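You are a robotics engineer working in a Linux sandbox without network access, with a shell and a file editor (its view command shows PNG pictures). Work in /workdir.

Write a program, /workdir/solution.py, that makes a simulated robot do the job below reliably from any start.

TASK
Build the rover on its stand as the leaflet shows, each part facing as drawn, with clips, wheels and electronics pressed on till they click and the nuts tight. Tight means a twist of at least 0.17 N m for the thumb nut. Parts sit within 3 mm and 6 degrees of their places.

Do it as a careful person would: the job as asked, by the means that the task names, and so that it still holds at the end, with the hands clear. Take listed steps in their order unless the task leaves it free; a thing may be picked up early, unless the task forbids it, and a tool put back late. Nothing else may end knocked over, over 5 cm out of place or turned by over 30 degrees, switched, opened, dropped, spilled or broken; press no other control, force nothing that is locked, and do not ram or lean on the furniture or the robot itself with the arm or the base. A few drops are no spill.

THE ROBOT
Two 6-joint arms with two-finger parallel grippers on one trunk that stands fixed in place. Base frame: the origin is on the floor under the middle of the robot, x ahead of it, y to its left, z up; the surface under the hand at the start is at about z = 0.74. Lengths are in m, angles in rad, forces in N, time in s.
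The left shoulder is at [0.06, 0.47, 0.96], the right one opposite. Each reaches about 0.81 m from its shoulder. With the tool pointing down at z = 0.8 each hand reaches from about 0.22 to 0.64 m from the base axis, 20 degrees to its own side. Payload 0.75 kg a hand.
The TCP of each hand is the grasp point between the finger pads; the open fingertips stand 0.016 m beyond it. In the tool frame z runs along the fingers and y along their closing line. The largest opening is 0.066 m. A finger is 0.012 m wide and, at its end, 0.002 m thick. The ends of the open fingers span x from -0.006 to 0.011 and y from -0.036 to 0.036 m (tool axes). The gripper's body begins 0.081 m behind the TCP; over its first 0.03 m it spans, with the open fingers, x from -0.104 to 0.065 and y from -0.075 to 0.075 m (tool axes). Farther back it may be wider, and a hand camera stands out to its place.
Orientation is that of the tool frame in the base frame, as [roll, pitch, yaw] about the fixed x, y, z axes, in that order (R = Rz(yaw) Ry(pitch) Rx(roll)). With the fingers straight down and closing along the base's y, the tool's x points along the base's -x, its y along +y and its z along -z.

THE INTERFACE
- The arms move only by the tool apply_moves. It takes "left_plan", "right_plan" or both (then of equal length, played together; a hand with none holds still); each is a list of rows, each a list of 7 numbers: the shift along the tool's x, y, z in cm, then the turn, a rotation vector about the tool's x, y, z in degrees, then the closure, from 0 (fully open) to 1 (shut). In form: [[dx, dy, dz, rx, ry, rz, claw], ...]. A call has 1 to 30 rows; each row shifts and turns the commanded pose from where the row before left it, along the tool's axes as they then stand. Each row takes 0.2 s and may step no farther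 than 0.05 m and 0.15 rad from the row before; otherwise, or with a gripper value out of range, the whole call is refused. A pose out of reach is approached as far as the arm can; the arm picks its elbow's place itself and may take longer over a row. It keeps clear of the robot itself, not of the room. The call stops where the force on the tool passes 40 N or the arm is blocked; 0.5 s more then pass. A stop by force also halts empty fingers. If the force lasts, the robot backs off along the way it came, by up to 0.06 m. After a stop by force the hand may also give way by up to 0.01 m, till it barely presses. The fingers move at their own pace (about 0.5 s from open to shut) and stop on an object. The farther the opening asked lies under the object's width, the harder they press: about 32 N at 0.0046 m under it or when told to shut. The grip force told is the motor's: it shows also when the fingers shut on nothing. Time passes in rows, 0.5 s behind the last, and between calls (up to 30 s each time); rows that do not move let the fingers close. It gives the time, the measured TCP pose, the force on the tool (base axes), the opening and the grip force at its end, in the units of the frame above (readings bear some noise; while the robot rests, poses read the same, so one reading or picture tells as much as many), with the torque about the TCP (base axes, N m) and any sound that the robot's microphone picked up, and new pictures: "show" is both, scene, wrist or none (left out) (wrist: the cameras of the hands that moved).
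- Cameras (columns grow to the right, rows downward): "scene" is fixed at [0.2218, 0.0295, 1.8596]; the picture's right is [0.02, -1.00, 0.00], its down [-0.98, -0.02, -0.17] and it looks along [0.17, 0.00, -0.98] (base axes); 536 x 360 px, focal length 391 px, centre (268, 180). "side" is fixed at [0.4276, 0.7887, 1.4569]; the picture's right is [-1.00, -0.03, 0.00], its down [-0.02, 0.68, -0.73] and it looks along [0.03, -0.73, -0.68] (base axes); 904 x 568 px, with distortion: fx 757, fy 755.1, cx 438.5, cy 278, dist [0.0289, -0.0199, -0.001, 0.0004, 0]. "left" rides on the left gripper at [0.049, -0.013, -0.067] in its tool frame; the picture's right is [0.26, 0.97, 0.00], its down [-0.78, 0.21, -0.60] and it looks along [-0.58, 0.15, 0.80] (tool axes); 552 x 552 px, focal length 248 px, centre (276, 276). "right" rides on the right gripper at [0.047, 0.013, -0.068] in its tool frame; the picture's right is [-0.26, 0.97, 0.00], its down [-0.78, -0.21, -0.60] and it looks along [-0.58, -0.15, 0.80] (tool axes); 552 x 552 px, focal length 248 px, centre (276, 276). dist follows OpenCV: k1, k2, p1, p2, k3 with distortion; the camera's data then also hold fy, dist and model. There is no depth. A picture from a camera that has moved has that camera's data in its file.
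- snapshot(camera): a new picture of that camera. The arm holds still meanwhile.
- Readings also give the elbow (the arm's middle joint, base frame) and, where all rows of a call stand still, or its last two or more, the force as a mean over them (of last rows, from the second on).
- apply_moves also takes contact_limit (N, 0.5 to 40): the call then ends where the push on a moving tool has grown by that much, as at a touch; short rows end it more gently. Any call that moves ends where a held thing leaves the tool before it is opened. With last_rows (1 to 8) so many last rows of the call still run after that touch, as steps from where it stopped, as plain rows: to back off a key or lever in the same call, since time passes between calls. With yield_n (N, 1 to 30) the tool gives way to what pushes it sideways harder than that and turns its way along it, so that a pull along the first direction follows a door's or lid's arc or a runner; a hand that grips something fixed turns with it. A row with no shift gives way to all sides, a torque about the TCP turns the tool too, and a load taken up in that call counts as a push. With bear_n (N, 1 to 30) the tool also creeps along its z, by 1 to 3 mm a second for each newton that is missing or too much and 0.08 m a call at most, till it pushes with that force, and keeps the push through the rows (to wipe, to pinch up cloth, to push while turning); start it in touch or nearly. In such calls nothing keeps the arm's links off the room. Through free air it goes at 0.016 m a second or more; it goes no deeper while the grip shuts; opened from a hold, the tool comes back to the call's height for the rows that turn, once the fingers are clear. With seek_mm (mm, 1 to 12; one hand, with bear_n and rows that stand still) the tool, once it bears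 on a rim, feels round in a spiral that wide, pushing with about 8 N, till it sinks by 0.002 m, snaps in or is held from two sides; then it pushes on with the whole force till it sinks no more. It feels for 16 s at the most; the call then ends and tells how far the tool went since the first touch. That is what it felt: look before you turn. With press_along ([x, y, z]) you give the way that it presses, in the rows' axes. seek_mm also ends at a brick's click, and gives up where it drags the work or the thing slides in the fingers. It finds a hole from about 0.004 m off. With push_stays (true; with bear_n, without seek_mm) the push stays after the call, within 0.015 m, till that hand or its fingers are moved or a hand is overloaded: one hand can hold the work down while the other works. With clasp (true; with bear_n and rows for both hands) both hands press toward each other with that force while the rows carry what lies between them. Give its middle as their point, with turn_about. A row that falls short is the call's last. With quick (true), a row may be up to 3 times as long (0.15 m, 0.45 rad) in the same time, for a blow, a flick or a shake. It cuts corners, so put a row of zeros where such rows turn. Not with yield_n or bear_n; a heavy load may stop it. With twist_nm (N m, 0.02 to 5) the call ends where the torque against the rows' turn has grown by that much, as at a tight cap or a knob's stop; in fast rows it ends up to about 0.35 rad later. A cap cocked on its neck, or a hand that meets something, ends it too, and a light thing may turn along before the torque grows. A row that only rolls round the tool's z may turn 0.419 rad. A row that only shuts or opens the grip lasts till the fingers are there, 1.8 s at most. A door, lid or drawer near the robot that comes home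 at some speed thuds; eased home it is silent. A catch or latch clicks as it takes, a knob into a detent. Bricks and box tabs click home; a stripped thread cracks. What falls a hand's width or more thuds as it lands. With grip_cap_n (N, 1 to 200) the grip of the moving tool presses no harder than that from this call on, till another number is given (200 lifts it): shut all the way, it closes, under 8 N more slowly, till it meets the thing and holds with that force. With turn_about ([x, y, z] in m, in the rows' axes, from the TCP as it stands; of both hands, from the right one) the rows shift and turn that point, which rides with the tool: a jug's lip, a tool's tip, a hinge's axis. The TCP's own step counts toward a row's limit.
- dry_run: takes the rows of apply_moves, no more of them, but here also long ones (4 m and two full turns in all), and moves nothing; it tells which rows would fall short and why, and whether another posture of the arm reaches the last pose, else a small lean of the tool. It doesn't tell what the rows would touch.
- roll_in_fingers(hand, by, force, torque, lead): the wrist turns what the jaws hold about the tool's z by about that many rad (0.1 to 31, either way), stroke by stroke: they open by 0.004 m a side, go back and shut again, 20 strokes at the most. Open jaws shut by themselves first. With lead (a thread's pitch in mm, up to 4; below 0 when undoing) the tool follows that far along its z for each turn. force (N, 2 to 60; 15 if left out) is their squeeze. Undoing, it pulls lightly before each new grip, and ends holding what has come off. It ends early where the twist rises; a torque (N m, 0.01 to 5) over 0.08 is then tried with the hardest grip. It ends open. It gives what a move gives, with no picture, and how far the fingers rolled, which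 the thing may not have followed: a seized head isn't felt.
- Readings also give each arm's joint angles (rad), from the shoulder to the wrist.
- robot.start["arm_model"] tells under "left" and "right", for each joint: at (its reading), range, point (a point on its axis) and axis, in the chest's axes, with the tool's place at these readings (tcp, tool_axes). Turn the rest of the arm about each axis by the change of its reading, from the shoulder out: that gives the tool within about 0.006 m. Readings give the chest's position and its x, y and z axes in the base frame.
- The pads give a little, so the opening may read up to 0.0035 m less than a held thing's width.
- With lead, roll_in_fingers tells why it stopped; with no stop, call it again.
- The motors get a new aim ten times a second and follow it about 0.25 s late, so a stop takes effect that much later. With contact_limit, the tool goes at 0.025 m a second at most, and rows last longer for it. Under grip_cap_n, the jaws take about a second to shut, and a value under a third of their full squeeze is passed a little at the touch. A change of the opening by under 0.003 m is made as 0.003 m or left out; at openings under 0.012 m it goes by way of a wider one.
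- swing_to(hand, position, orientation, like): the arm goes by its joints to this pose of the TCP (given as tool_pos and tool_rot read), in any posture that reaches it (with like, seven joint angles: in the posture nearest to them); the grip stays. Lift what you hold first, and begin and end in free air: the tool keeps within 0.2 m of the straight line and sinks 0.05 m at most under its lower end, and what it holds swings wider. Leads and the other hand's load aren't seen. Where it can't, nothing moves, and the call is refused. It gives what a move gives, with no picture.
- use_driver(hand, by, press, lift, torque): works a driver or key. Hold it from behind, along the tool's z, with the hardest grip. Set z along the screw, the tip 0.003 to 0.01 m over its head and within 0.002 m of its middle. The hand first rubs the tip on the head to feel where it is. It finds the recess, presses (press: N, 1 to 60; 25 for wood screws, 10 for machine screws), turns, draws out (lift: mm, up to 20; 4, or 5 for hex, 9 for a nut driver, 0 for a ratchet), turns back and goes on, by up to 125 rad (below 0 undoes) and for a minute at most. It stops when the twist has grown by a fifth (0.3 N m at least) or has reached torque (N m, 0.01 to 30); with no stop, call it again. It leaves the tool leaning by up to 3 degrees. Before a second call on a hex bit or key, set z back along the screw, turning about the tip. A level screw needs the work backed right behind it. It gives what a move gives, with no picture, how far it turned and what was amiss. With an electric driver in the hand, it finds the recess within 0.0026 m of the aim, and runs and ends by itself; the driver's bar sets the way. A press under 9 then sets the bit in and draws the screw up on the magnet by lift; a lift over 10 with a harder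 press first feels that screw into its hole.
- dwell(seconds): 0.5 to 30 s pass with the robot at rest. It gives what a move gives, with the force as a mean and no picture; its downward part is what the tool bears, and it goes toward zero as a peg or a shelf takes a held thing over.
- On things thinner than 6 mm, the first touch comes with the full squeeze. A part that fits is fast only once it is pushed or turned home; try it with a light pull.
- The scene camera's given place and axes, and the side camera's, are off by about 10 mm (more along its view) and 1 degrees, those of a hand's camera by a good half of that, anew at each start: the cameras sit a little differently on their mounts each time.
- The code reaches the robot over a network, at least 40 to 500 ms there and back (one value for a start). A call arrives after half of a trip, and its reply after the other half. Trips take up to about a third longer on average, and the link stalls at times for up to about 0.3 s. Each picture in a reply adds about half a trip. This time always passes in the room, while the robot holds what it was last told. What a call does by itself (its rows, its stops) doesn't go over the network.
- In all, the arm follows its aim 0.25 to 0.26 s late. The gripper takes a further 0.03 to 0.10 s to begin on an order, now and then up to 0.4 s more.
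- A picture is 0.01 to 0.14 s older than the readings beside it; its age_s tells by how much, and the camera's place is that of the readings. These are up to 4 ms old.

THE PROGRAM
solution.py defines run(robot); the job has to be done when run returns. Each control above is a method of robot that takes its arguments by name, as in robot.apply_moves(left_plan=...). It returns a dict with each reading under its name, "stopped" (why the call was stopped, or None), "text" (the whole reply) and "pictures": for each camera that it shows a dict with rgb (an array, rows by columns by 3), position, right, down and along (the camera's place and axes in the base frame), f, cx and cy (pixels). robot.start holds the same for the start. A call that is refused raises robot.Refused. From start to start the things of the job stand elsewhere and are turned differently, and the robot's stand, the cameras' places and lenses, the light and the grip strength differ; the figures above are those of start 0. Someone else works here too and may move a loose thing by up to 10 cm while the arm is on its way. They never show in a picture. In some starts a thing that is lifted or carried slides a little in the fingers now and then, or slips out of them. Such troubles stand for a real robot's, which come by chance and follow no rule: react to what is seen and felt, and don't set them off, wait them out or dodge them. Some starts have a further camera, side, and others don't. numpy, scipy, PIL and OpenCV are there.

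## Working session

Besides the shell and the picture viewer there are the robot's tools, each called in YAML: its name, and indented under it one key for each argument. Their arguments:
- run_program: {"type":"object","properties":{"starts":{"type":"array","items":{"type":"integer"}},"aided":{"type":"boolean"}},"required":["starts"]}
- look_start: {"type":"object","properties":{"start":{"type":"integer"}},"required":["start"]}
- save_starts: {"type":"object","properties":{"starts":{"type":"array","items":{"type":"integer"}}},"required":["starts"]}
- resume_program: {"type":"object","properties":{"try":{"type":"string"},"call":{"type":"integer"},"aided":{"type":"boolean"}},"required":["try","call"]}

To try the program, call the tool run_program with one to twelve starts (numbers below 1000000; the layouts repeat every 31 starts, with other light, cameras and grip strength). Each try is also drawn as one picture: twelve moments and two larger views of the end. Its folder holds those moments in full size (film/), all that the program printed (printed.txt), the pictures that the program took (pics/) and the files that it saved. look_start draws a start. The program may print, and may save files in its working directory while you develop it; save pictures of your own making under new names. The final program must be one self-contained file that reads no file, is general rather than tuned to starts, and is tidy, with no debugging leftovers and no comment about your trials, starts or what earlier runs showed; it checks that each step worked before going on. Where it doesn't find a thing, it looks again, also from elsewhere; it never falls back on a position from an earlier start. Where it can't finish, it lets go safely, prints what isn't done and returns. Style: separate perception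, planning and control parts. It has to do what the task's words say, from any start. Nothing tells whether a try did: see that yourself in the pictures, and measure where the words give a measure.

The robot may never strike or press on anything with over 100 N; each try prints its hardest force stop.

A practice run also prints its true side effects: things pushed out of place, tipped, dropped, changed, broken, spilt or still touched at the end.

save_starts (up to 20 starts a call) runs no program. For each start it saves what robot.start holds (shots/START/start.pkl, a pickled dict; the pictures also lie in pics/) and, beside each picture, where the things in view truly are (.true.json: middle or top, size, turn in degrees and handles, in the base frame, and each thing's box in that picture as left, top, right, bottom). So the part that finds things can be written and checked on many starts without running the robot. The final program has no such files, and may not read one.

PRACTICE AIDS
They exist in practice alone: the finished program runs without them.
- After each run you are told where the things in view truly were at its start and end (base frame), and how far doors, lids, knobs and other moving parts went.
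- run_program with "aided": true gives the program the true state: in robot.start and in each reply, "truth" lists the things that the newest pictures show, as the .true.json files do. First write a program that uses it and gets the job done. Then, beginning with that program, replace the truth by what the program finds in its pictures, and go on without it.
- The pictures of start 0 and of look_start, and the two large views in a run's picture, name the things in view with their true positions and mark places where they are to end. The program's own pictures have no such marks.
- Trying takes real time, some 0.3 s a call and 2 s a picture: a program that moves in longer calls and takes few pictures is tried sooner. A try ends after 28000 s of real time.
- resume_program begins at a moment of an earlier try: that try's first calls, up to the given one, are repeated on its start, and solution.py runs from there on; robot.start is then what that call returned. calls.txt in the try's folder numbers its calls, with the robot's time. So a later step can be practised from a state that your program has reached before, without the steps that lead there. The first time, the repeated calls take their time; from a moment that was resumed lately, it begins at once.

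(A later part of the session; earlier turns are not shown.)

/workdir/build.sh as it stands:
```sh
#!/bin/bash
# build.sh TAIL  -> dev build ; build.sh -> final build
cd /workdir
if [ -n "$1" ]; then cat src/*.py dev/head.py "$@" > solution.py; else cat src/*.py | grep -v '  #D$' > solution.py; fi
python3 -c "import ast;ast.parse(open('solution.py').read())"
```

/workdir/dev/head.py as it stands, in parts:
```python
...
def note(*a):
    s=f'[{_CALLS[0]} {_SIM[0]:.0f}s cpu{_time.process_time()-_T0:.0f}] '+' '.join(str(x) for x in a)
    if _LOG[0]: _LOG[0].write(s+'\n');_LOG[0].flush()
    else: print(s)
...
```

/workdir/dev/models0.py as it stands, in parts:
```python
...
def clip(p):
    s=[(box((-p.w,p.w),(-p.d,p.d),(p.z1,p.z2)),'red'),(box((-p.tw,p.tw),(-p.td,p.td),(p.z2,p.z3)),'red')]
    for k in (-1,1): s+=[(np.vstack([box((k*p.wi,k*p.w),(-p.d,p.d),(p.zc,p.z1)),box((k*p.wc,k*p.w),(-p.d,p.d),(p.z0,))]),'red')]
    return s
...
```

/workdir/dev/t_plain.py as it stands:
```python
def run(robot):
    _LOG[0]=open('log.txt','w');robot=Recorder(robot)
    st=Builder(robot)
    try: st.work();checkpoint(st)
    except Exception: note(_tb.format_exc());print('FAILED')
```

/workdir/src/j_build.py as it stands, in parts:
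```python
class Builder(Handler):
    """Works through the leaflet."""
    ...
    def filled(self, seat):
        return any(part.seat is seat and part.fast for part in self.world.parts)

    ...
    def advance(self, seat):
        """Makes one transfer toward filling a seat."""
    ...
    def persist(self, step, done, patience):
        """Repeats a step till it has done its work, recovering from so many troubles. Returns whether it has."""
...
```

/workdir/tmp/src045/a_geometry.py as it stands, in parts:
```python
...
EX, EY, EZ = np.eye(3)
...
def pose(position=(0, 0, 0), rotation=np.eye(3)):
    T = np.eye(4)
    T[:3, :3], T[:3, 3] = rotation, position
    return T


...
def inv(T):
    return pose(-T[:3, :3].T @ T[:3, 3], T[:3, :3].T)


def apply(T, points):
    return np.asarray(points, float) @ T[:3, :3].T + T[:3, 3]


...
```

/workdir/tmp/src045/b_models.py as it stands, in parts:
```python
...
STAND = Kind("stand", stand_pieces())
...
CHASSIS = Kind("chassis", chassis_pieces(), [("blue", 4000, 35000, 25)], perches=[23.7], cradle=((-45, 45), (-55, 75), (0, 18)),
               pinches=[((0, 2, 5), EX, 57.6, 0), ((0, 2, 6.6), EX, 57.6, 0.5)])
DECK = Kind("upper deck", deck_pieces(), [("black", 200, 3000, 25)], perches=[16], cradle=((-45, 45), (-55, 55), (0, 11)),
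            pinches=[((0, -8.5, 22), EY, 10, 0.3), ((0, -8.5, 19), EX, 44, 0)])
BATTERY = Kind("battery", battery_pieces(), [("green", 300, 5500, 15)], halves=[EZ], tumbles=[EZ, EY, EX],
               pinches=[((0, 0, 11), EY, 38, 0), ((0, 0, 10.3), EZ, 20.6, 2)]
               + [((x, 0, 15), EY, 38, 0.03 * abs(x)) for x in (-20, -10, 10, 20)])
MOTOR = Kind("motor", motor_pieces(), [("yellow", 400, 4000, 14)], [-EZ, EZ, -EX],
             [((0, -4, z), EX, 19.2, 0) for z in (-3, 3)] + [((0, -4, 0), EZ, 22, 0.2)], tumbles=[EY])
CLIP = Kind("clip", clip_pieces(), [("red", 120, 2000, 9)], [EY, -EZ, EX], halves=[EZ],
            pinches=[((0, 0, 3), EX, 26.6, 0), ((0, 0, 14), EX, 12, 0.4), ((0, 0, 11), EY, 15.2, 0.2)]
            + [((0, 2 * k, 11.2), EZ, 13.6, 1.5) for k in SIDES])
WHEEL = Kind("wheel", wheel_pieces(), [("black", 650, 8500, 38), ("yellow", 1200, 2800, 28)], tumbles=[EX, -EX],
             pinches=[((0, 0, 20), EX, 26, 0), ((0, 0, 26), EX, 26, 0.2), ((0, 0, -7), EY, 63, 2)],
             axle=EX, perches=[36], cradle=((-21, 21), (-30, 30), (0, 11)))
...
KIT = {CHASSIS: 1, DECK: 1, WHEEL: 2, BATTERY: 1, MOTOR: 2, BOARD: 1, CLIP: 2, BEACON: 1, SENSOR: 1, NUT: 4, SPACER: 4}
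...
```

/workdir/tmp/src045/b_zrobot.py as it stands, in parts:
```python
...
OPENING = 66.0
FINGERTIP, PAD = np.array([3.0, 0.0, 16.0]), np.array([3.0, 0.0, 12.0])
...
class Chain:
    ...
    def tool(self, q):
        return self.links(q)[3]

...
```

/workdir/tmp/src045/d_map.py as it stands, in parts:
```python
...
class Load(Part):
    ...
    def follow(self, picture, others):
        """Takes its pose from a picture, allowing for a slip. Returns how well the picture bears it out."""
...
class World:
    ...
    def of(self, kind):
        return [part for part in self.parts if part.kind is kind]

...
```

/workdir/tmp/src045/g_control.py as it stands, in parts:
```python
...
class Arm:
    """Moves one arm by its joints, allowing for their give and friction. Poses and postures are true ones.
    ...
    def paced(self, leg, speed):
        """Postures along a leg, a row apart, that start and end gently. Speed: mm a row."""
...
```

```bash
cd /workdir && cat > dev/t_drop2.py <<'E'
import random as _random
_S=int(_os.getcwd().rsplit('start',1)[-1]) if 'start' in _os.getcwd() else 0
_RNG=_random.Random(_S);_travel=Arm.travel;_row=Arm.row;_COUNT=[None];_DROPS=collections.Counter();_ST=[None]
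def _chance(kind):
    early=kind in (BATTERY,MOTOR,CLIP,WHEEL)
    if _DROPS[kind]>=(2 if KIT[kind]>2 else 1) or kind is CHASSIS: return 0
    if _S%2==0: return 0.45 if early else 0.2
    return 0 if early else 0.35 if KIT[kind]>1 else 0.6
def _drop_row(self,command):
    if _COUNT[0] is not None:
        _COUNT[0]-=1
        if _COUNT[0]==0: self.closure=float(np.clip(1-(self.opening+10)/OPENING,0,1))
    return _row(self,command)
def _drop_travel(self,legs,**options):
    if self.held is None or hasattr(self.held,'judged') or self.lost: return _travel(self,legs,**options)
    self.held.judged=True;W=_ST[0].world
    path=[q for leg in legs for q in self.paced(leg,40)]
    at=apply(inv(W.of(STAND)[0].T),np.array([apply(self.chain.tool(q),PAD) for q in path]))
    over=[k for k in range(1,len(path)-1) if abs(at[k,0])<62 and abs(at[k,1])<90]
    if not over or not _ST[0].filled(_ST[0].seats[0]) or _RNG.random()>=_chance(self.held.kind): return _travel(self,legs,**options)
    k=_RNG.choice(over[:max(1,len(over)-2)]+over[:2])
    _DROPS[self.held.kind]+=1;_COUNT[0]=k;self.bias=np.eye(4)
    self.follow(path[:k+2]);_COUNT[0]=None;self.closure=1.0
    note('DROPPED',self.held.kind.name,k,'of',len(path),'at',apply(self.tool(),PAD).round(),'over',at[k].round())
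    return False
Arm.travel=_drop_travel;Arm.row=_drop_row
def _fill(self,seat):
    _ST[0]=self;self.MOST_SURVEYS=self.surveys+2
    ok=self.persist(lambda:self.advance(seat),lambda:self.filled(seat),4)
    if not ok: note('GIVEN UP',seat.kind.name);print('GIVEN UP',seat.kind.name)
    return ok or seat.kind not in (CHASSIS,MOTOR,DECK)
Builder.fill=_fill
def _screw(self,nut):
    nut.T=pose(3.6*EZ)@nut.T;nut.levels=[nut.T];nut.fast=True
Builder.screw=_screw
E
./build.sh dev/t_drop2.py dev/t_plain.py && rm -rf tmp/src046 && cp -r src tmp/src046
```

```text
(no output)
```

run_program:
  starts: [220,221,222,223,224,225,226,227,228,229,230,231]

```text
start 220: the program ran to its end; ended at 2447 s after 828 calls; force stops 0; side effects: none; picture: runs/046_start220/film.png
truly, at the start (base frame, m): rover chassis middle [0.501, 0.183, 0.784], turned -90.0 degrees; upper deck middle [0.576, -0.415, 0.756], turned -50.0 degrees; rover battery middle [0.313, 0.175, 0.75], turned -177.0 degrees; rover motor middle [0.299, 0.099, 0.751], turned 39.0 degrees; rover motor middle [0.368, -0.021, 0.751], turned 157.0 degrees; tall spacer middle [0.593, 0.032, 0.761], turned -79.0 degrees; tall spacer middle [0.386, 0.244, 0.761], turned -136.0 degrees; tall spacer middle [0.344, 0.278, 0.761], turned 77.0 degrees; tall spacer middle [0.526, 0.067, 0.746], turned 0.0 degrees; rover wheel middle [0.335, 0.358, 0.776], turned -169.0 degrees; motor clip middle [0.377, 0.091, 0.748], turned 171.0 degrees; rover wheel middle [0.348, -0.35, 0.776], turned 12.0 degrees; motor clip middle [0.318, -0.082, 0.748], turned -61.0 degrees; thumb nut middle [0.412, -0.12, 0.746], turned -155.0 degrees; thumb nut middle [0.279, -0.344, 0.746], turned -33.0 degrees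; thumb nut middle [0.337, -0.156, 0.746], turned -174.0 degrees
truly, at the end (base frame, m): rover chassis middle [0.475, 0.0, 0.804], turned -89.0 degrees; upper deck middle [0.475, 0.0, 0.842], turned -89.0 degrees; rover battery middle [0.437, -0.001, 0.794], turned -89.0 degrees; rover motor middle [0.501, 0.047, 0.795], turned 91.0 degrees; rover motor middle [0.501, -0.048, 0.795], turned 91.0 degrees; tall spacer middle [0.548, 0.043, 0.805], turned -80.0 degrees; tall spacer middle [0.549, -0.042, 0.805], turned 6.0 degrees; tall spacer middle [0.404, -0.04, 0.805], turned -155.0 degrees; tall spacer middle [0.403, 0.037, 0.805], turned -80.0 degrees; rover wheel middle [0.524, 0.068, 0.795], turned 174.0 degrees; motor clip middle [0.497, 0.038, 0.802], turned 92.0 degrees; rover wheel middle [0.525, -0.068, 0.794], turned 5.0 degrees; motor clip middle [0.498, -0.039, 0.802], turned 90.0 degrees; thumb nut middle [0.548, 0.044, 0.841], turned 134.0 degrees; thumb nut middle [0.404, -0.039, 0.841], turned -156.0 degrees; thumb nut middle [0.403, 0.037, 0.841], turned 94.0 degrees
Trouble: the arm was stopped on its way
Trouble: the arm was stopped on its way
Trouble: the arm was stopped on its way
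Trouble: the arm was stopped on its way
Trouble: the arm was stopped
Trouble: the arm was stopped on its way
Trouble: no sensor could be brought to its seat
The rover is built.

start 221: the program ran to its end; ended at 3078 s after 859 calls; force stops 0; side effects: rover nut on the floor; picture: runs/046_start221/film.png
truly, at the start (base frame, m): rover chassis middle [0.45, 0.162, 0.784], turned -90.0 degrees; upper deck middle [0.455, -0.257, 0.768], turned -97.0 degrees; rover battery middle [0.321, -0.035, 0.75], turned -51.0 degrees; rover motor middle [0.274, 0.098, 0.751], turned 10.0 degrees; rover motor middle [0.3, -0.144, 0.751], turned 171.0 degrees; tall spacer middle [0.318, 0.207, 0.761], turned -65.0 degrees; tall spacer middle [0.303, 0.255, 0.761], turned 36.0 degrees; tall spacer middle [0.347, 0.058, 0.761], turned -65.0 degrees; tall spacer middle [0.497, 0.374, 0.761], turned 78.0 degrees; rover wheel middle [0.242, 0.176, 0.776], turned 143.0 degrees; motor clip middle [0.435, 0.069, 0.748], turned -67.0 degrees; rover wheel middle [0.267, -0.402, 0.776], turned -1.0 degrees; motor clip middle [0.249, -0.221, 0.748], turned 2.0 degrees; thumb nut middle [0.401, -0.151, 0.746], turned 175.0 degrees; thumb nut middle [0.667, -0.387, 0.746], turned -120.0 degrees; thumb nut middle [0.486, -0.468, 0.746], turned 171.0 degrees
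truly, at the end (base frame, m): rover chassis middle [0.425, -0.05, 0.804], turned -90.0 degrees; upper deck middle [0.426, -0.051, 0.842], turned -90.0 degrees; rover battery middle [0.387, -0.05, 0.794], turned 90.0 degrees; rover motor middle [0.451, -0.002, 0.795], turned 90.0 degrees; rover motor middle [0.451, -0.098, 0.795], turned 90.0 degrees; tall spacer middle [0.353, -0.088, 0.805], turned 112.0 degrees; tall spacer middle [0.353, -0.012, 0.805], turned -132.0 degrees; tall spacer middle [0.499, -0.093, 0.805], turned -92.0 degrees; tall spacer middle [0.499, -0.007, 0.805], turned -172.0 degrees; rover wheel middle [0.474, 0.018, 0.794], turned 176.0 degrees; motor clip middle [0.448, -0.089, 0.802], turned 90.0 degrees; rover wheel middle [0.474, -0.118, 0.795], turned 3.0 degrees; motor clip middle [0.447, -0.011, 0.802], turned 89.0 degrees; thumb nut middle [0.498, -0.007, 0.841], turned 141.0 degrees; thumb nut middle [0.354, -0.088, 0.841], turned 32.0 degrees; thumb nut middle [0.499, -0.093, 0.841], turned -85.0 degrees
Trouble: the arm was stopped on its way
Trouble: the arm was stopped on its way
Trouble: the arm was stopped on its way
Trouble: no thumb nut is to be found
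Trouble: no thumb nut is to be found
Trouble: no thumb nut is to be found
Trouble: no thumb nut is to be found
Trouble: no thumb nut is to be found
GIVEN UP thumb nut
Trouble: the arm was stopped on its way
Trouble: there was no way to put the board aside
Trouble: there was no way to put the board aside
Trouble: there was no way to put the board aside
Trouble: there was no way to put the board aside
GIVEN UP board
Not done: thumb nut, board

start 222: the program ran to its end; ended at 4604 s after 1772 calls; force stops 0; side effects: none; picture: runs/046_start222/film.png
truly, at the start (base frame, m): rover chassis middle [0.541, 0.204, 0.784], turned -95.0 degrees; upper deck middle [0.493, -0.208, 0.768], turned -102.0 degrees; rover battery middle [0.279, 0.263, 0.75], turned 84.0 degrees; rover motor middle [0.336, 0.062, 0.751], turned 5.0 degrees; rover motor middle [0.324, -0.135, 0.751], turned 169.0 degrees; tall spacer middle [0.596, 0.377, 0.761], turned 94.0 degrees; tall spacer middle [0.389, 0.168, 0.761], turned -39.0 degrees; tall spacer middle [0.51, 0.118, 0.761], turned -52.0 degrees; tall spacer middle [0.659, 0.302, 0.761], turned 45.0 degrees; rover wheel middle [0.381, 0.298, 0.776], turned -169.0 degrees; motor clip middle [0.282, -0.054, 0.748], turned -2.0 degrees; rover wheel middle [0.339, -0.311, 0.776], turned 16.0 degrees; motor clip middle [0.378, -0.008, 0.748], turned -86.0 degrees; thumb nut middle [0.587, -0.1, 0.746], turned 27.0 degrees; thumb nut middle [0.537, -0.109, 0.746], turned 104.0 degrees; thumb nut middle [0.328, -0.401, 0.746], turned 176.0 degrees
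truly, at the end (base frame, m): rover chassis middle [0.475, 0.0, 0.804], turned -91.0 degrees; upper deck middle [0.476, 0.001, 0.842], turned -91.0 degrees; rover battery middle [0.438, 0.001, 0.794], turned -91.0 degrees; rover motor middle [0.5, -0.049, 0.795], turned 89.0 degrees; rover motor middle [0.502, 0.048, 0.795], turned 90.0 degrees; tall spacer middle [0.549, 0.042, 0.805], turned 72.0 degrees; tall spacer middle [0.404, -0.037, 0.805], turned 102.0 degrees; tall spacer middle [0.548, -0.044, 0.805], turned -2.0 degrees; tall spacer middle [0.404, 0.039, 0.805], turned 50.0 degrees; rover wheel middle [0.525, 0.068, 0.795], turned 176.0 degrees; motor clip middle [0.462, 0.098, 0.758], turned 81.0 degrees; rover wheel middle [0.523, -0.069, 0.791], turned 23.0 degrees; motor clip middle [0.498, 0.039, 0.802], turned 89.0 degrees; thumb nut middle [0.404, 0.039, 0.841], turned -86.0 degrees; thumb nut middle [0.549, 0.042, 0.841], turned 154.0 degrees; thumb nut middle [0.548, -0.043, 0.841], turned 33.0 degrees
Trouble: the arm was stopped on its way
Trouble: there was no way to put the motor aside
Trouble: the motor does not go home in its seat
Trouble: the motor does not go home in its seat
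Trouble: the motor does not go home in its seat
Trouble: the motor does not go home in its seat
Trouble: the arm was stopped on its way
Trouble: no clip is to be found
Trouble: no clip is to be found
Trouble: no clip is to be found
Trouble: no clip is to be found
GIVEN UP clip
Trouble: the wheel is not in its seat
Trouble: the wheel sits askew
Trouble: the wheel sits askew
Trouble: the wheel sits askew
Trouble: the wheel sits askew
GIVEN UP wheel
Trouble: the arm was stopped on its way
Trouble: the arm was stopped on its way
Trouble: the arm was stopped on its way
Trouble: the arm was stopped on its way
Trouble: the arm was stopped on its way
Not done: clip, wheel

start 223: the program ran to its end; ended at 2290 s after 749 calls; force stops 0; side effects: none; picture: runs/046_start223/film.png
truly, at the start (base frame, m): rover chassis middle [0.518, 0.239, 0.784], turned -93.0 degrees; upper deck middle [0.703, -0.262, 0.756], turned 148.0 degrees; rover battery middle [0.299, 0.078, 0.75], turned 69.0 degrees; rover motor middle [0.363, 0.196, 0.751], turned -8.0 degrees; rover motor middle [0.287, -0.027, 0.751], turned 154.0 degrees; tall spacer middle [0.396, 0.305, 0.761], turned 89.0 degrees; tall spacer middle [0.282, 0.513, 0.761], turned -33.0 degrees; tall spacer middle [0.628, 0.127, 0.761], turned 128.0 degrees; tall spacer middle [0.501, 0.36, 0.761], turned -167.0 degrees; rover wheel middle [0.295, 0.379, 0.776], turned 179.0 degrees; motor clip middle [0.371, 0.107, 0.748], turned 121.0 degrees; rover wheel middle [0.337, -0.216, 0.776], turned -15.0 degrees; motor clip middle [0.334, 0.299, 0.748], turned 51.0 degrees; thumb nut middle [0.408, -0.17, 0.746], turned -114.0 degrees; thumb nut middle [0.633, -0.098, 0.746], turned -43.0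 degrees; thumb nut middle [0.518, -0.221, 0.746], turned -85.0 degrees
truly, at the end (base frame, m): rover chassis middle [0.475, 0.099, 0.804], turned -89.0 degrees; upper deck middle [0.476, 0.099, 0.842], turned -89.0 degrees; rover battery middle [0.438, 0.099, 0.794], turned 91.0 degrees; rover motor middle [0.501, 0.147, 0.795], turned 91.0 degrees; rover motor middle [0.502, 0.052, 0.795], turned 91.0 degrees; tall spacer middle [0.404, 0.06, 0.805], turned -97.0 degrees; tall spacer middle [0.548, 0.143, 0.805], turned 76.0 degrees; tall spacer middle [0.55, 0.057, 0.805], turned 75.0 degrees; tall spacer middle [0.403, 0.136, 0.805], turned 156.0 degrees; rover wheel middle [0.524, 0.168, 0.795], turned 140.0 degrees; motor clip middle [0.497, 0.138, 0.802], turned 91.0 degrees; rover wheel middle [0.526, 0.032, 0.795], turned 3.0 degrees; motor clip middle [0.498, 0.061, 0.802], turned 92.0 degrees; thumb nut middle [0.548, 0.144, 0.841], turned 88.0 degrees; thumb nut middle [0.403, 0.136, 0.841], turned -9.0 degrees; thumb nut middle [0.404, 0.06, 0.841], turned 74.0 degrees
Trouble: the arm was stopped on its way
Trouble: there was no way to put the board aside
Trouble: there was no way to put the board aside
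Trouble: there was no way to put the board aside
Trouble: there was no way to put the board aside
GIVEN UP board
Trouble: the arm was stopped on its way
Trouble: there was no way to put the sensor aside
Trouble: there was no way to put the sensor aside
Trouble: no sensor is to be found
Trouble: no sensor is to be found
GIVEN UP sensor
Not done: board, sensor

start 224: the program ran to its end; ended at 2498 s after 828 calls; force stops 0; side effects: none; picture: runs/046_start224/film.png
truly, at the start (base frame, m): rover chassis middle [0.484, 0.18, 0.784], turned -96.0 degrees; upper deck middle [0.591, -0.398, 0.756], turned -177.0 degrees; rover battery middle [0.317, 0.233, 0.75], turned 49.0 degrees; rover motor middle [0.303, 0.107, 0.751], turned 14.0 degrees; rover motor middle [0.296, 0.017, 0.751], turned -169.0 degrees; tall spacer middle [0.602, 0.074, 0.761], turned -145.0 degrees; tall spacer middle [0.365, 0.17, 0.761], turned 146.0 degrees; tall spacer middle [0.646, 0.321, 0.761], turned 48.0 degrees; tall spacer middle [0.37, 0.296, 0.761], turned -29.0 degrees; rover wheel middle [0.304, 0.347, 0.776], turned 169.0 degrees; motor clip middle [0.613, -0.03, 0.748], turned 74.0 degrees; rover wheel middle [0.34, -0.378, 0.776], turned 28.0 degrees; motor clip middle [0.391, 0.069, 0.748], turned 94.0 degrees; thumb nut middle [0.61, 0.034, 0.746], turned 27.0 degrees; thumb nut middle [0.579, -0.117, 0.746], turned 136.0 degrees; thumb nut middle [0.603, -0.227, 0.746], turned 148.0 degrees
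truly, at the end (base frame, m): rover chassis middle [0.475, 0.0, 0.804], turned -90.0 degrees; upper deck middle [0.476, -0.001, 0.842], turned -90.0 degrees; rover battery middle [0.438, 0.0, 0.794], turned -90.0 degrees; tall spacer middle [0.403, -0.039, 0.805], turned -119.0 degrees; tall spacer middle [0.565, 0.05, 0.746], turned 0.0 degrees; rover wheel middle [0.524, 0.068, 0.795], turned 176.0 degrees; motor clip middle [0.498, -0.039, 0.802], turned 90.0 degrees; rover wheel middle [0.524, -0.068, 0.794], turned 5.0 degrees; thumb nut middle [0.548, 0.043, 0.841], turned -48.0 degrees; thumb nut middle [0.403, 0.037, 0.841], turned 138.0 degrees; thumb nut middle [0.549, -0.043, 0.841], turned -155.0 degrees; thumb nut middle [0.404, -0.039, 0.841], turned -89.0 degrees; control board middle [0.52, -0.001, 0.841], turned -90.0 degrees; signal beacon middle [0.438, -0.001, 0.849], turned 151.0 degrees; range sensor middle [0.401, -0.001, 0.849], turned -89.0 degrees; wheel chock middle [0.339, -0.378, 0.745], turned -62.0 degrees
Trouble: there was no way to put the clip aside
Trouble: the arm was stopped on its way
Trouble: the arm was stopped on its way
Trouble: the arm was stopped on its way
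Trouble: the arm was stopped on its way
Trouble: there was no way to put the spacer aside
Trouble: there was no way to put the spacer aside
Trouble: there was no way to put the spacer aside
Trouble: no spacer is to be found
Trouble: no spacer is to be found
GIVEN UP spacer
Not done: spacer

start 225: the program ran to its end; ended at 2552 s after 833 calls; force stops 0; side effects: none; picture: runs/046_start225/film.png
truly, at the start (base frame, m): rover chassis middle [0.394, 0.203, 0.784], turned -80.0 degrees; upper deck middle [0.619, -0.414, 0.756], turned 132.0 degrees; rover battery middle [0.382, -0.075, 0.75], turned -38.0 degrees; rover motor middle [0.245, 0.124, 0.751], turned 28.0 degrees; rover motor middle [0.347, -0.177, 0.751], turned 166.0 degrees; tall spacer middle [0.364, 0.093, 0.761], turned -21.0 degrees; tall spacer middle [0.627, 0.364, 0.746], turned -67.0 degrees; tall spacer middle [0.531, 0.103, 0.761], turned -122.0 degrees; tall spacer middle [0.338, 0.317, 0.761], turned -4.0 degrees; rover wheel middle [0.3, 0.377, 0.776], turned -180.0 degrees; motor clip middle [0.221, 0.221, 0.748], turned 165.0 degrees; rover wheel middle [0.328, -0.252, 0.776], turned 1.0 degrees; motor clip middle [0.561, -0.125, 0.748], turned 154.0 degrees; thumb nut middle [0.273, -0.428, 0.746], turned -106.0 degrees; thumb nut middle [0.463, -0.461, 0.746], turned -82.0 degrees; thumb nut middle [0.54, -0.021, 0.746], turned -137.0 degrees
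truly, at the end (base frame, m): rover chassis middle [0.425, 0.0, 0.804], turned -91.0 degrees; upper deck middle [0.426, 0.001, 0.842], turned -91.0 degrees; rover battery middle [0.387, 0.001, 0.794], turned -91.0 degrees; rover motor middle [0.452, 0.048, 0.795], turned 89.0 degrees; rover motor middle [0.45, -0.048, 0.795], turned 89.0 degrees; tall spacer middle [0.353, -0.036, 0.805], turned -51.0 degrees; tall spacer middle [0.354, 0.039, 0.805], turned 173.0 degrees; tall spacer middle [0.498, -0.043, 0.805], turned -107.0 degrees; tall spacer middle [0.5, 0.042, 0.805], turned 146.0 degrees; rover wheel middle [0.476, 0.068, 0.794], turned 170.0 degrees; motor clip middle [0.447, -0.039, 0.802], turned 90.0 degrees; rover wheel middle [0.474, -0.068, 0.794], turned 12.0 degrees; motor clip middle [0.448, 0.039, 0.802], turned 88.0 degrees; thumb nut middle [0.354, 0.04, 0.841], turned 65.0 degrees; thumb nut middle [0.498, -0.044, 0.841], turned 163.0 degrees; thumb nut middle [0.597, -0.001, 0.746], turned 179.0 degrees
Trouble: the open fingers meet something
Trouble: the arm was stopped on its way
Trouble: the spacer is not where it was
Trouble: the arm was stopped on its way
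Trouble: the arm was stopped on its way
Trouble: the arm was stopped on its way
Trouble: there was no way to put the thumb nut aside
Trouble: there was no way to put the thumb nut aside
Trouble: there was no way to put the thumb nut aside
GIVEN UP thumb nut
Trouble: there was no way to put the thumb nut aside
Trouble: the arm was stopped on its way
Not done: thumb nut

start 226: the program ran to its end; ended at 1919 s after 727 calls; force stops 0; side effects: none; picture: runs/046_start226/film.png
truly, at the start (base frame, m): rover chassis middle [0.591, 0.179, 0.784], turned -83.0 degrees; upper deck middle [0.534, -0.162, 0.768], turned 76.0 degrees; rover battery middle [0.489, 0.439, 0.75], turned 88.0 degrees; rover motor middle [0.406, 0.12, 0.751], turned 27.0 degrees; rover motor middle [0.37, -0.072, 0.751], turned 149.0 degrees; tall spacer middle [0.427, 0.278, 0.761], turned -73.0 degrees; tall spacer middle [0.358, 0.179, 0.761], turned 38.0 degrees; tall spacer middle [0.644, 0.277, 0.761], turned 25.0 degrees; tall spacer middle [0.332, 0.095, 0.761], turned -70.0 degrees; rover wheel middle [0.391, 0.344, 0.776], turned 165.0 degrees; motor clip middle [0.379, 0.029, 0.748], turned -160.0 degrees; rover wheel middle [0.375, -0.346, 0.776], turned -6.0 degrees; motor clip middle [0.386, 0.273, 0.748], turned -175.0 degrees; thumb nut middle [0.317, -0.157, 0.746], turned -111.0 degrees; thumb nut middle [0.753, -0.36, 0.746], turned 126.0 degrees; thumb nut middle [0.638, -0.302, 0.746], turned -61.0 degrees
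truly, at the end (base frame, m): rover chassis middle [0.525, 0.001, 0.804], turned -91.0 degrees; upper deck middle [0.526, 0.001, 0.842], turned -91.0 degrees; rover battery middle [0.487, 0.001, 0.794], turned -91.0 degrees; rover motor middle [0.551, 0.048, 0.795], turned 90.0 degrees; rover motor middle [0.551, -0.049, 0.795], turned 89.0 degrees; tall spacer middle [0.6, 0.042, 0.805], turned 81.0 degrees; tall spacer middle [0.453, -0.036, 0.805], turned -105.0 degrees; tall spacer middle [0.454, 0.04, 0.805], turned -15.0 degrees; tall spacer middle [0.598, -0.044, 0.805], turned -106.0 degrees; rover wheel middle [0.575, 0.068, 0.794], turned 177.0 degrees; motor clip middle [0.548, 0.039, 0.802], turned 91.0 degrees; rover wheel middle [0.574, -0.069, 0.791], turned 19.0 degrees; motor clip middle [0.679, 0.047, 0.748], turned 173.0 degrees; thumb nut middle [0.599, 0.042, 0.841], turned -74.0 degrees; thumb nut middle [0.598, -0.044, 0.841], turned 166.0 degrees; thumb nut middle [0.453, -0.036, 0.841], turned -22.0 degrees
Trouble: the arm was stopped on its way
Trouble: there was no way to put the clip aside
Trouble: there was no way to put the clip aside
Trouble: there was no way to put the clip aside
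Trouble: there was no way to put the clip aside
GIVEN UP clip
Trouble: the spacer sits askew
Trouble: the arm was stopped on its way
Trouble: the board has slipped
Not done: clip

start 227: the program ran to its end; ended at 3307 s after 1013 calls; force stops 0; side effects: none; picture: runs/046_start227/film.png
truly, at the start (base frame, m): rover chassis middle [0.381, 0.156, 0.784], turned -84.0 degrees; upper deck middle [0.587, -0.46, 0.768], turned -151.0 degrees; rover battery middle [0.4, 0.425, 0.75], turned -151.0 degrees; rover motor middle [0.266, 0.041, 0.751], turned -11.0 degrees; rover motor middle [0.298, -0.168, 0.751], turned 128.0 degrees; tall spacer middle [0.322, -0.096, 0.761], turned 107.0 degrees; tall spacer middle [0.226, 0.227, 0.761], turned -141.0 degrees; tall spacer middle [0.255, 0.33, 0.761], turned 105.0 degrees; rover wheel middle [0.325, 0.338, 0.776], turned 163.0 degrees; motor clip middle [0.359, 0.016, 0.748], turned 167.0 degrees; rover wheel middle [0.345, -0.266, 0.776], turned 19.0 degrees; motor clip middle [0.466, 0.045, 0.748], turned 30.0 degrees; thumb nut middle [0.536, -0.489, 0.746], turned 129.0 degrees; thumb nut middle [0.37, -0.144, 0.746], turned 75.0 degrees; thumb nut middle [0.565, -0.307, 0.746], turned 122.0 degrees; control board middle [0.276, -0.404, 0.746], turned -58.0 degrees
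truly, at the end (base frame, m): rover chassis middle [0.425, -0.051, 0.804], turned -89.0 degrees; upper deck middle [0.425, -0.051, 0.842], turned -90.0 degrees; rover motor middle [0.45, -0.003, 0.795], turned 91.0 degrees; rover motor middle [0.451, -0.098, 0.795], turned 89.0 degrees; tall spacer middle [0.499, -0.093, 0.805], turned -29.0 degrees; tall spacer middle [0.354, -0.089, 0.805], turned 42.0 degrees; tall spacer middle [0.358, -0.062, 0.746], turned 123.0 degrees; rover wheel middle [0.473, 0.018, 0.795], turned 178.0 degrees; motor clip middle [0.447, -0.012, 0.802], turned 91.0 degrees; rover wheel middle [0.474, -0.118, 0.794], turned 5.0 degrees; motor clip middle [0.448, -0.089, 0.802], turned 89.0 degrees; thumb nut middle [0.337, -0.036, 0.752], turned -71.0 degrees; thumb nut middle [0.499, -0.093, 0.841], turned 46.0 degrees; thumb nut middle [0.498, -0.007, 0.841], turned 34.0 degrees; thumb nut middle [0.354, -0.089, 0.841], turned 124.0 degrees; control board middle [0.47, -0.051, 0.841], turned -90.0 degrees
Trouble: the arm was stopped on its way
Trouble: there was no way to put the spacer aside
Trouble: the arm was stopped on its way
Trouble: no spacer is to be found
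Trouble: no spacer is to be found
GIVEN UP spacer
Trouble: the arm was stopped on its way
Trouble: the arm was stopped on its way
Trouble: the thumb nut is not where it was
Trouble: the arm was stopped on its way
Trouble: there was no way to put the thumb nut aside
Trouble: there was no way to put the thumb nut aside
Trouble: there was no way to put the thumb nut aside
Trouble: there was no way to put the thumb nut aside
GIVEN UP thumb nut
Trouble: the arm was stopped on its way
Trouble: the arm was stopped on its way
Not done: spacer, thumb nut

start 228: the program ran to its end; ended at 2809 s after 1010 calls; force stops 0; side effects: none; picture: runs/046_start228/film.png
truly, at the start (base frame, m): rover chassis middle [0.481, 0.099, 0.784], turned -88.0 degrees; upper deck middle [0.43, -0.149, 0.766], turned 89.0 degrees; rover battery middle [0.27, 0.152, 0.75], turned -80.0 degrees; rover motor middle [0.24, 0.072, 0.751], turned 19.0 degrees; rover motor middle [0.25, -0.115, 0.751], turned 161.0 degrees; tall spacer middle [0.334, 0.07, 0.761], turned 178.0 degrees; tall spacer middle [0.492, 0.387, 0.761], turned 147.0 degrees; tall spacer middle [0.318, 0.001, 0.761], turned -122.0 degrees; tall spacer middle [0.226, 0.338, 0.761], turned 162.0 degrees; rover wheel middle [0.291, 0.322, 0.776], turned -172.0 degrees; motor clip middle [0.269, -0.346, 0.748], turned 75.0 degrees; rover wheel middle [0.281, -0.431, 0.776], turned -29.0 degrees; motor clip middle [0.245, 0.239, 0.748], turned -21.0 degrees; thumb nut middle [0.62, -0.452, 0.746], turned 151.0 degrees; thumb nut middle [0.482, -0.511, 0.746], turned -125.0 degrees; thumb nut middle [0.556, -0.114, 0.746], turned 169.0 degrees
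truly, at the end (base frame, m): rover chassis middle [0.425, -0.05, 0.804], turned -91.0 degrees; upper deck middle [0.425, -0.05, 0.842], turned -91.0 degrees; rover battery middle [0.388, -0.048, 0.794], turned 89.0 degrees; rover motor middle [0.452, -0.002, 0.795], turned 90.0 degrees; rover motor middle [0.45, -0.098, 0.795], turned 88.0 degrees; tall spacer middle [0.353, -0.086, 0.805], turned 23.0 degrees; tall spacer middle [0.499, -0.007, 0.805], turned -76.0 degrees; tall spacer middle [0.498, -0.094, 0.805], turned -88.0 degrees; tall spacer middle [0.354, -0.01, 0.805], turned -146.0 degrees; rover wheel middle [0.476, 0.017, 0.795], turned 175.0 degrees; rover wheel middle [0.473, -0.118, 0.795], turned 9.0 degrees; motor clip middle [0.448, -0.011, 0.802], turned 89.0 degrees; thumb nut middle [0.498, -0.094, 0.841], turned 178.0 degrees; thumb nut middle [0.354, -0.01, 0.841], turned 12.0 degrees; thumb nut middle [0.499, -0.008, 0.841], turned 150.0 degrees; thumb nut middle [0.353, -0.086, 0.841], turned -150.0 degrees
Trouble: the arm was stopped on its way
Trouble: the motor does not go home in its seat
Trouble: the arm was stopped on its way
Trouble: the arm was stopped on its way
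Trouble: no sensor could be brought to its seat
Trouble: no sensor could be brought to its seat
The rover is built.

start 229: the program ran to its end; ended at 2940 s after 929 calls; force stops 0; side effects: none; picture: runs/046_start229/film.png
truly, at the start (base frame, m): rover chassis middle [0.475, 0.268, 0.784], turned -87.0 degrees; upper deck middle [0.642, -0.305, 0.756], turned -79.0 degrees; rover battery middle [0.631, 0.359, 0.75], turned -11.0 degrees; rover motor middle [0.299, 0.028, 0.751], turned 3.0 degrees; rover motor middle [0.304, -0.053, 0.751], turned 162.0 degrees; tall spacer middle [0.367, 0.098, 0.761], turned 48.0 degrees; tall spacer middle [0.411, 0.457, 0.746], turned -125.0 degrees; tall spacer middle [0.343, 0.475, 0.761], turned -43.0 degrees; tall spacer middle [0.361, 0.33, 0.761], turned 162.0 degrees; rover wheel middle [0.288, 0.403, 0.776], turned 173.0 degrees; motor clip middle [0.448, 0.156, 0.748], turned -98.0 degrees; rover wheel middle [0.362, -0.289, 0.776], turned -3.0 degrees; motor clip middle [0.383, 0.01, 0.748], turned -29.0 degrees; thumb nut middle [0.639, -0.183, 0.746], turned -20.0 degrees; thumb nut middle [0.399, -0.108, 0.746], turned -136.0 degrees; thumb nut middle [0.511, -0.453, 0.746], turned -109.0 degrees
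truly, at the end (base frame, m): rover chassis middle [0.475, 0.05, 0.804], turned -90.0 degrees; upper deck middle [0.475, 0.049, 0.842], turned -90.0 degrees; rover battery middle [0.438, 0.05, 0.794], turned 90.0 degrees; rover motor middle [0.501, 0.098, 0.795], turned 90.0 degrees; rover motor middle [0.501, 0.002, 0.795], turned 90.0 degrees; tall spacer middle [0.549, 0.008, 0.805], turned 68.0 degrees; tall spacer middle [0.549, 0.093, 0.805], turned 81.0 degrees; tall spacer middle [0.404, 0.011, 0.805], turned -29.0 degrees; rover wheel middle [0.524, 0.118, 0.795], turned 177.0 degrees; motor clip middle [0.498, 0.011, 0.802], turned 91.0 degrees; rover wheel middle [0.524, -0.018, 0.794], turned 4.0 degrees; motor clip middle [0.497, 0.089, 0.802], turned 91.0 degrees; thumb nut middle [0.404, 0.011, 0.841], turned 12.0 degrees; thumb nut middle [0.548, 0.093, 0.841], turned -159.0 degrees; thumb nut middle [0.476, -0.142, 0.746], turned -76.0 degrees; thumb nut middle [0.549, 0.007, 0.841], turned 154.0 degrees
Trouble: the arm was stopped on its way
Trouble: the arm was stopped on its way
Trouble: the arm was stopped on its way
Trouble: no thumb nut is to be found
Trouble: no thumb nut is to be found
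Trouble: no thumb nut is to be found
Trouble: no thumb nut is to be found
Trouble: no thumb nut is to be found
GIVEN UP thumb nut
Trouble: the arm was stopped on its way
Trouble: no board is to be found
Trouble: no board is to be found
Trouble: no board is to be found
Trouble: no board is to be found
GIVEN UP board
Not done: thumb nut, board

start 230: the program ran to its end; ended at 2640 s after 951 calls; force stops 0; side effects: none; picture: runs/046_start230/film.png
truly, at the start (base frame, m): rover chassis middle [0.432, 0.17, 0.784], turned -88.0 degrees; upper deck middle [0.616, -0.402, 0.756], turned -55.0 degrees; rover battery middle [0.553, 0.328, 0.75], turned -126.0 degrees; rover motor middle [0.301, -0.067, 0.751], turned 47.0 degrees; rover motor middle [0.324, -0.14, 0.751], turned 155.0 degrees; tall spacer middle [0.509, 0.251, 0.761], turned -163.0 degrees; tall spacer middle [0.287, 0.149, 0.761], turned -105.0 degrees; tall spacer middle [0.355, 0.086, 0.761], turned -132.0 degrees; tall spacer middle [0.225, 0.068, 0.761], turned -114.0 degrees; rover wheel middle [0.25, 0.223, 0.776], turned -168.0 degrees; motor clip middle [0.344, -0.198, 0.748], turned -58.0 degrees; rover wheel middle [0.309, -0.395, 0.776], turned -10.0 degrees; motor clip middle [0.332, 0.042, 0.748], turned 70.0 degrees; thumb nut middle [0.32, -0.305, 0.746], turned -6.0 degrees; thumb nut middle [0.462, -0.162, 0.746], turned -37.0 degrees; thumb nut middle [0.29, -0.497, 0.746], turned 169.0 degrees
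truly, at the end (base frame, m): rover chassis middle [0.425, -0.05, 0.804], turned -90.0 degrees; upper deck middle [0.426, -0.051, 0.842], turned -90.0 degrees; rover battery middle [0.388, -0.05, 0.794], turned -90.0 degrees; rover motor middle [0.451, -0.003, 0.795], turned 90.0 degrees; rover motor middle [0.45, -0.098, 0.795], turned 89.0 degrees; tall spacer middle [0.499, -0.008, 0.805], turned -51.0 degrees; tall spacer middle [0.354, -0.012, 0.805], turned 97.0 degrees; tall spacer middle [0.354, -0.088, 0.805], turned 31.0 degrees; tall spacer middle [0.499, -0.094, 0.805], turned 118.0 degrees; rover wheel middle [0.475, 0.017, 0.795], turned 175.0 degrees; motor clip middle [0.447, -0.012, 0.802], turned 89.0 degrees; rover wheel middle [0.474, -0.118, 0.795], turned 4.0 degrees; motor clip middle [0.447, -0.089, 0.802], turned 90.0 degrees; thumb nut middle [0.353, -0.088, 0.841], turned 7.0 degrees; thumb nut middle [0.499, -0.008, 0.841], turned 10.0 degrees; thumb nut middle [0.536, -0.092, 0.746], turned -146.0 degrees
Trouble: the arm was stopped on its way
Trouble: the arm was stopped on its way
Trouble: there was no way to put the thumb nut aside
Trouble: there was no way to put the thumb nut aside
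Trouble: there was no way to put the thumb nut aside
Trouble: there was no way to put the thumb nut aside
GIVEN UP thumb nut
Trouble: the arm was stopped on its way
Trouble: the arm was stopped on its way
Trouble: the arm was stopped on its way
Not done: thumb nut

start 231: the program ran to its end; ended at 2723 s after 1115 calls; force stops 0; side effects: none; picture: runs/046_start231/film.png
truly, at the start (base frame, m): rover chassis middle [0.424, 0.156, 0.784], turned -84.0 degrees; upper deck middle [0.423, -0.256, 0.768], turned -103.0 degrees; rover battery middle [0.549, -0.057, 0.75], turned 106.0 degrees; rover motor middle [0.276, 0.041, 0.751], turned 4.0 degrees; rover motor middle [0.299, -0.112, 0.751], turned 163.0 degrees; tall spacer middle [0.299, 0.266, 0.761], turned 26.0 degrees; tall spacer middle [0.527, 0.275, 0.761], turned 155.0 degrees; tall spacer middle [0.402, 0.067, 0.761], turned 107.0 degrees; tall spacer middle [0.516, 0.363, 0.761], turned 46.0 degrees; rover wheel middle [0.233, 0.282, 0.776], turned 170.0 degrees; motor clip middle [0.571, 0.077, 0.748], turned -41.0 degrees; rover wheel middle [0.264, -0.292, 0.776], turned -8.0 degrees; motor clip middle [0.503, -0.146, 0.748], turned 150.0 degrees; thumb nut middle [0.423, -0.129, 0.746], turned -146.0 degrees; thumb nut middle [0.533, -0.378, 0.746], turned 13.0 degrees; thumb nut middle [0.594, -0.352, 0.746], turned -84.0 degrees
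truly, at the end (base frame, m): rover chassis middle [0.425, -0.051, 0.804], turned -89.0 degrees; upper deck middle [0.425, -0.051, 0.842], turned -89.0 degrees; rover battery middle [0.387, -0.051, 0.794], turned -89.0 degrees; rover motor middle [0.45, -0.003, 0.795], turned 92.0 degrees; rover motor middle [0.451, -0.098, 0.795], turned 91.0 degrees; tall spacer middle [0.354, -0.09, 0.805], turned -164.0 degrees; tall spacer middle [0.352, -0.014, 0.805], turned -36.0 degrees; tall spacer middle [0.499, -0.092, 0.805], turned 97.0 degrees; tall spacer middle [0.498, -0.006, 0.805], turned 176.0 degrees; rover wheel middle [0.473, 0.018, 0.795], turned 177.0 degrees; motor clip middle [0.448, -0.089, 0.802], turned 90.0 degrees; rover wheel middle [0.475, -0.118, 0.795], turned 44.0 degrees; motor clip middle [0.447, -0.011, 0.802], turned 91.0 degrees; thumb nut middle [0.354, -0.09, 0.841], turned -15.0 degrees; thumb nut middle [0.353, -0.014, 0.841], turned -4.0 degrees; thumb nut middle [0.497, -0.006, 0.841], turned -122.0 degrees
Trouble: the motor does not go home in its seat
Trouble: the arm was stopped on its way
Trouble: the arm was stopped on its way
Trouble: the thumb nut is not where it was
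Trouble: the arm was stopped on its way
Trouble: the arm was stopped on its way
Trouble: there was no way to put the thumb nut aside
Trouble: the arm was stopped on its way
Trouble: there was no way to put the beacon aside
The rover is built.
```

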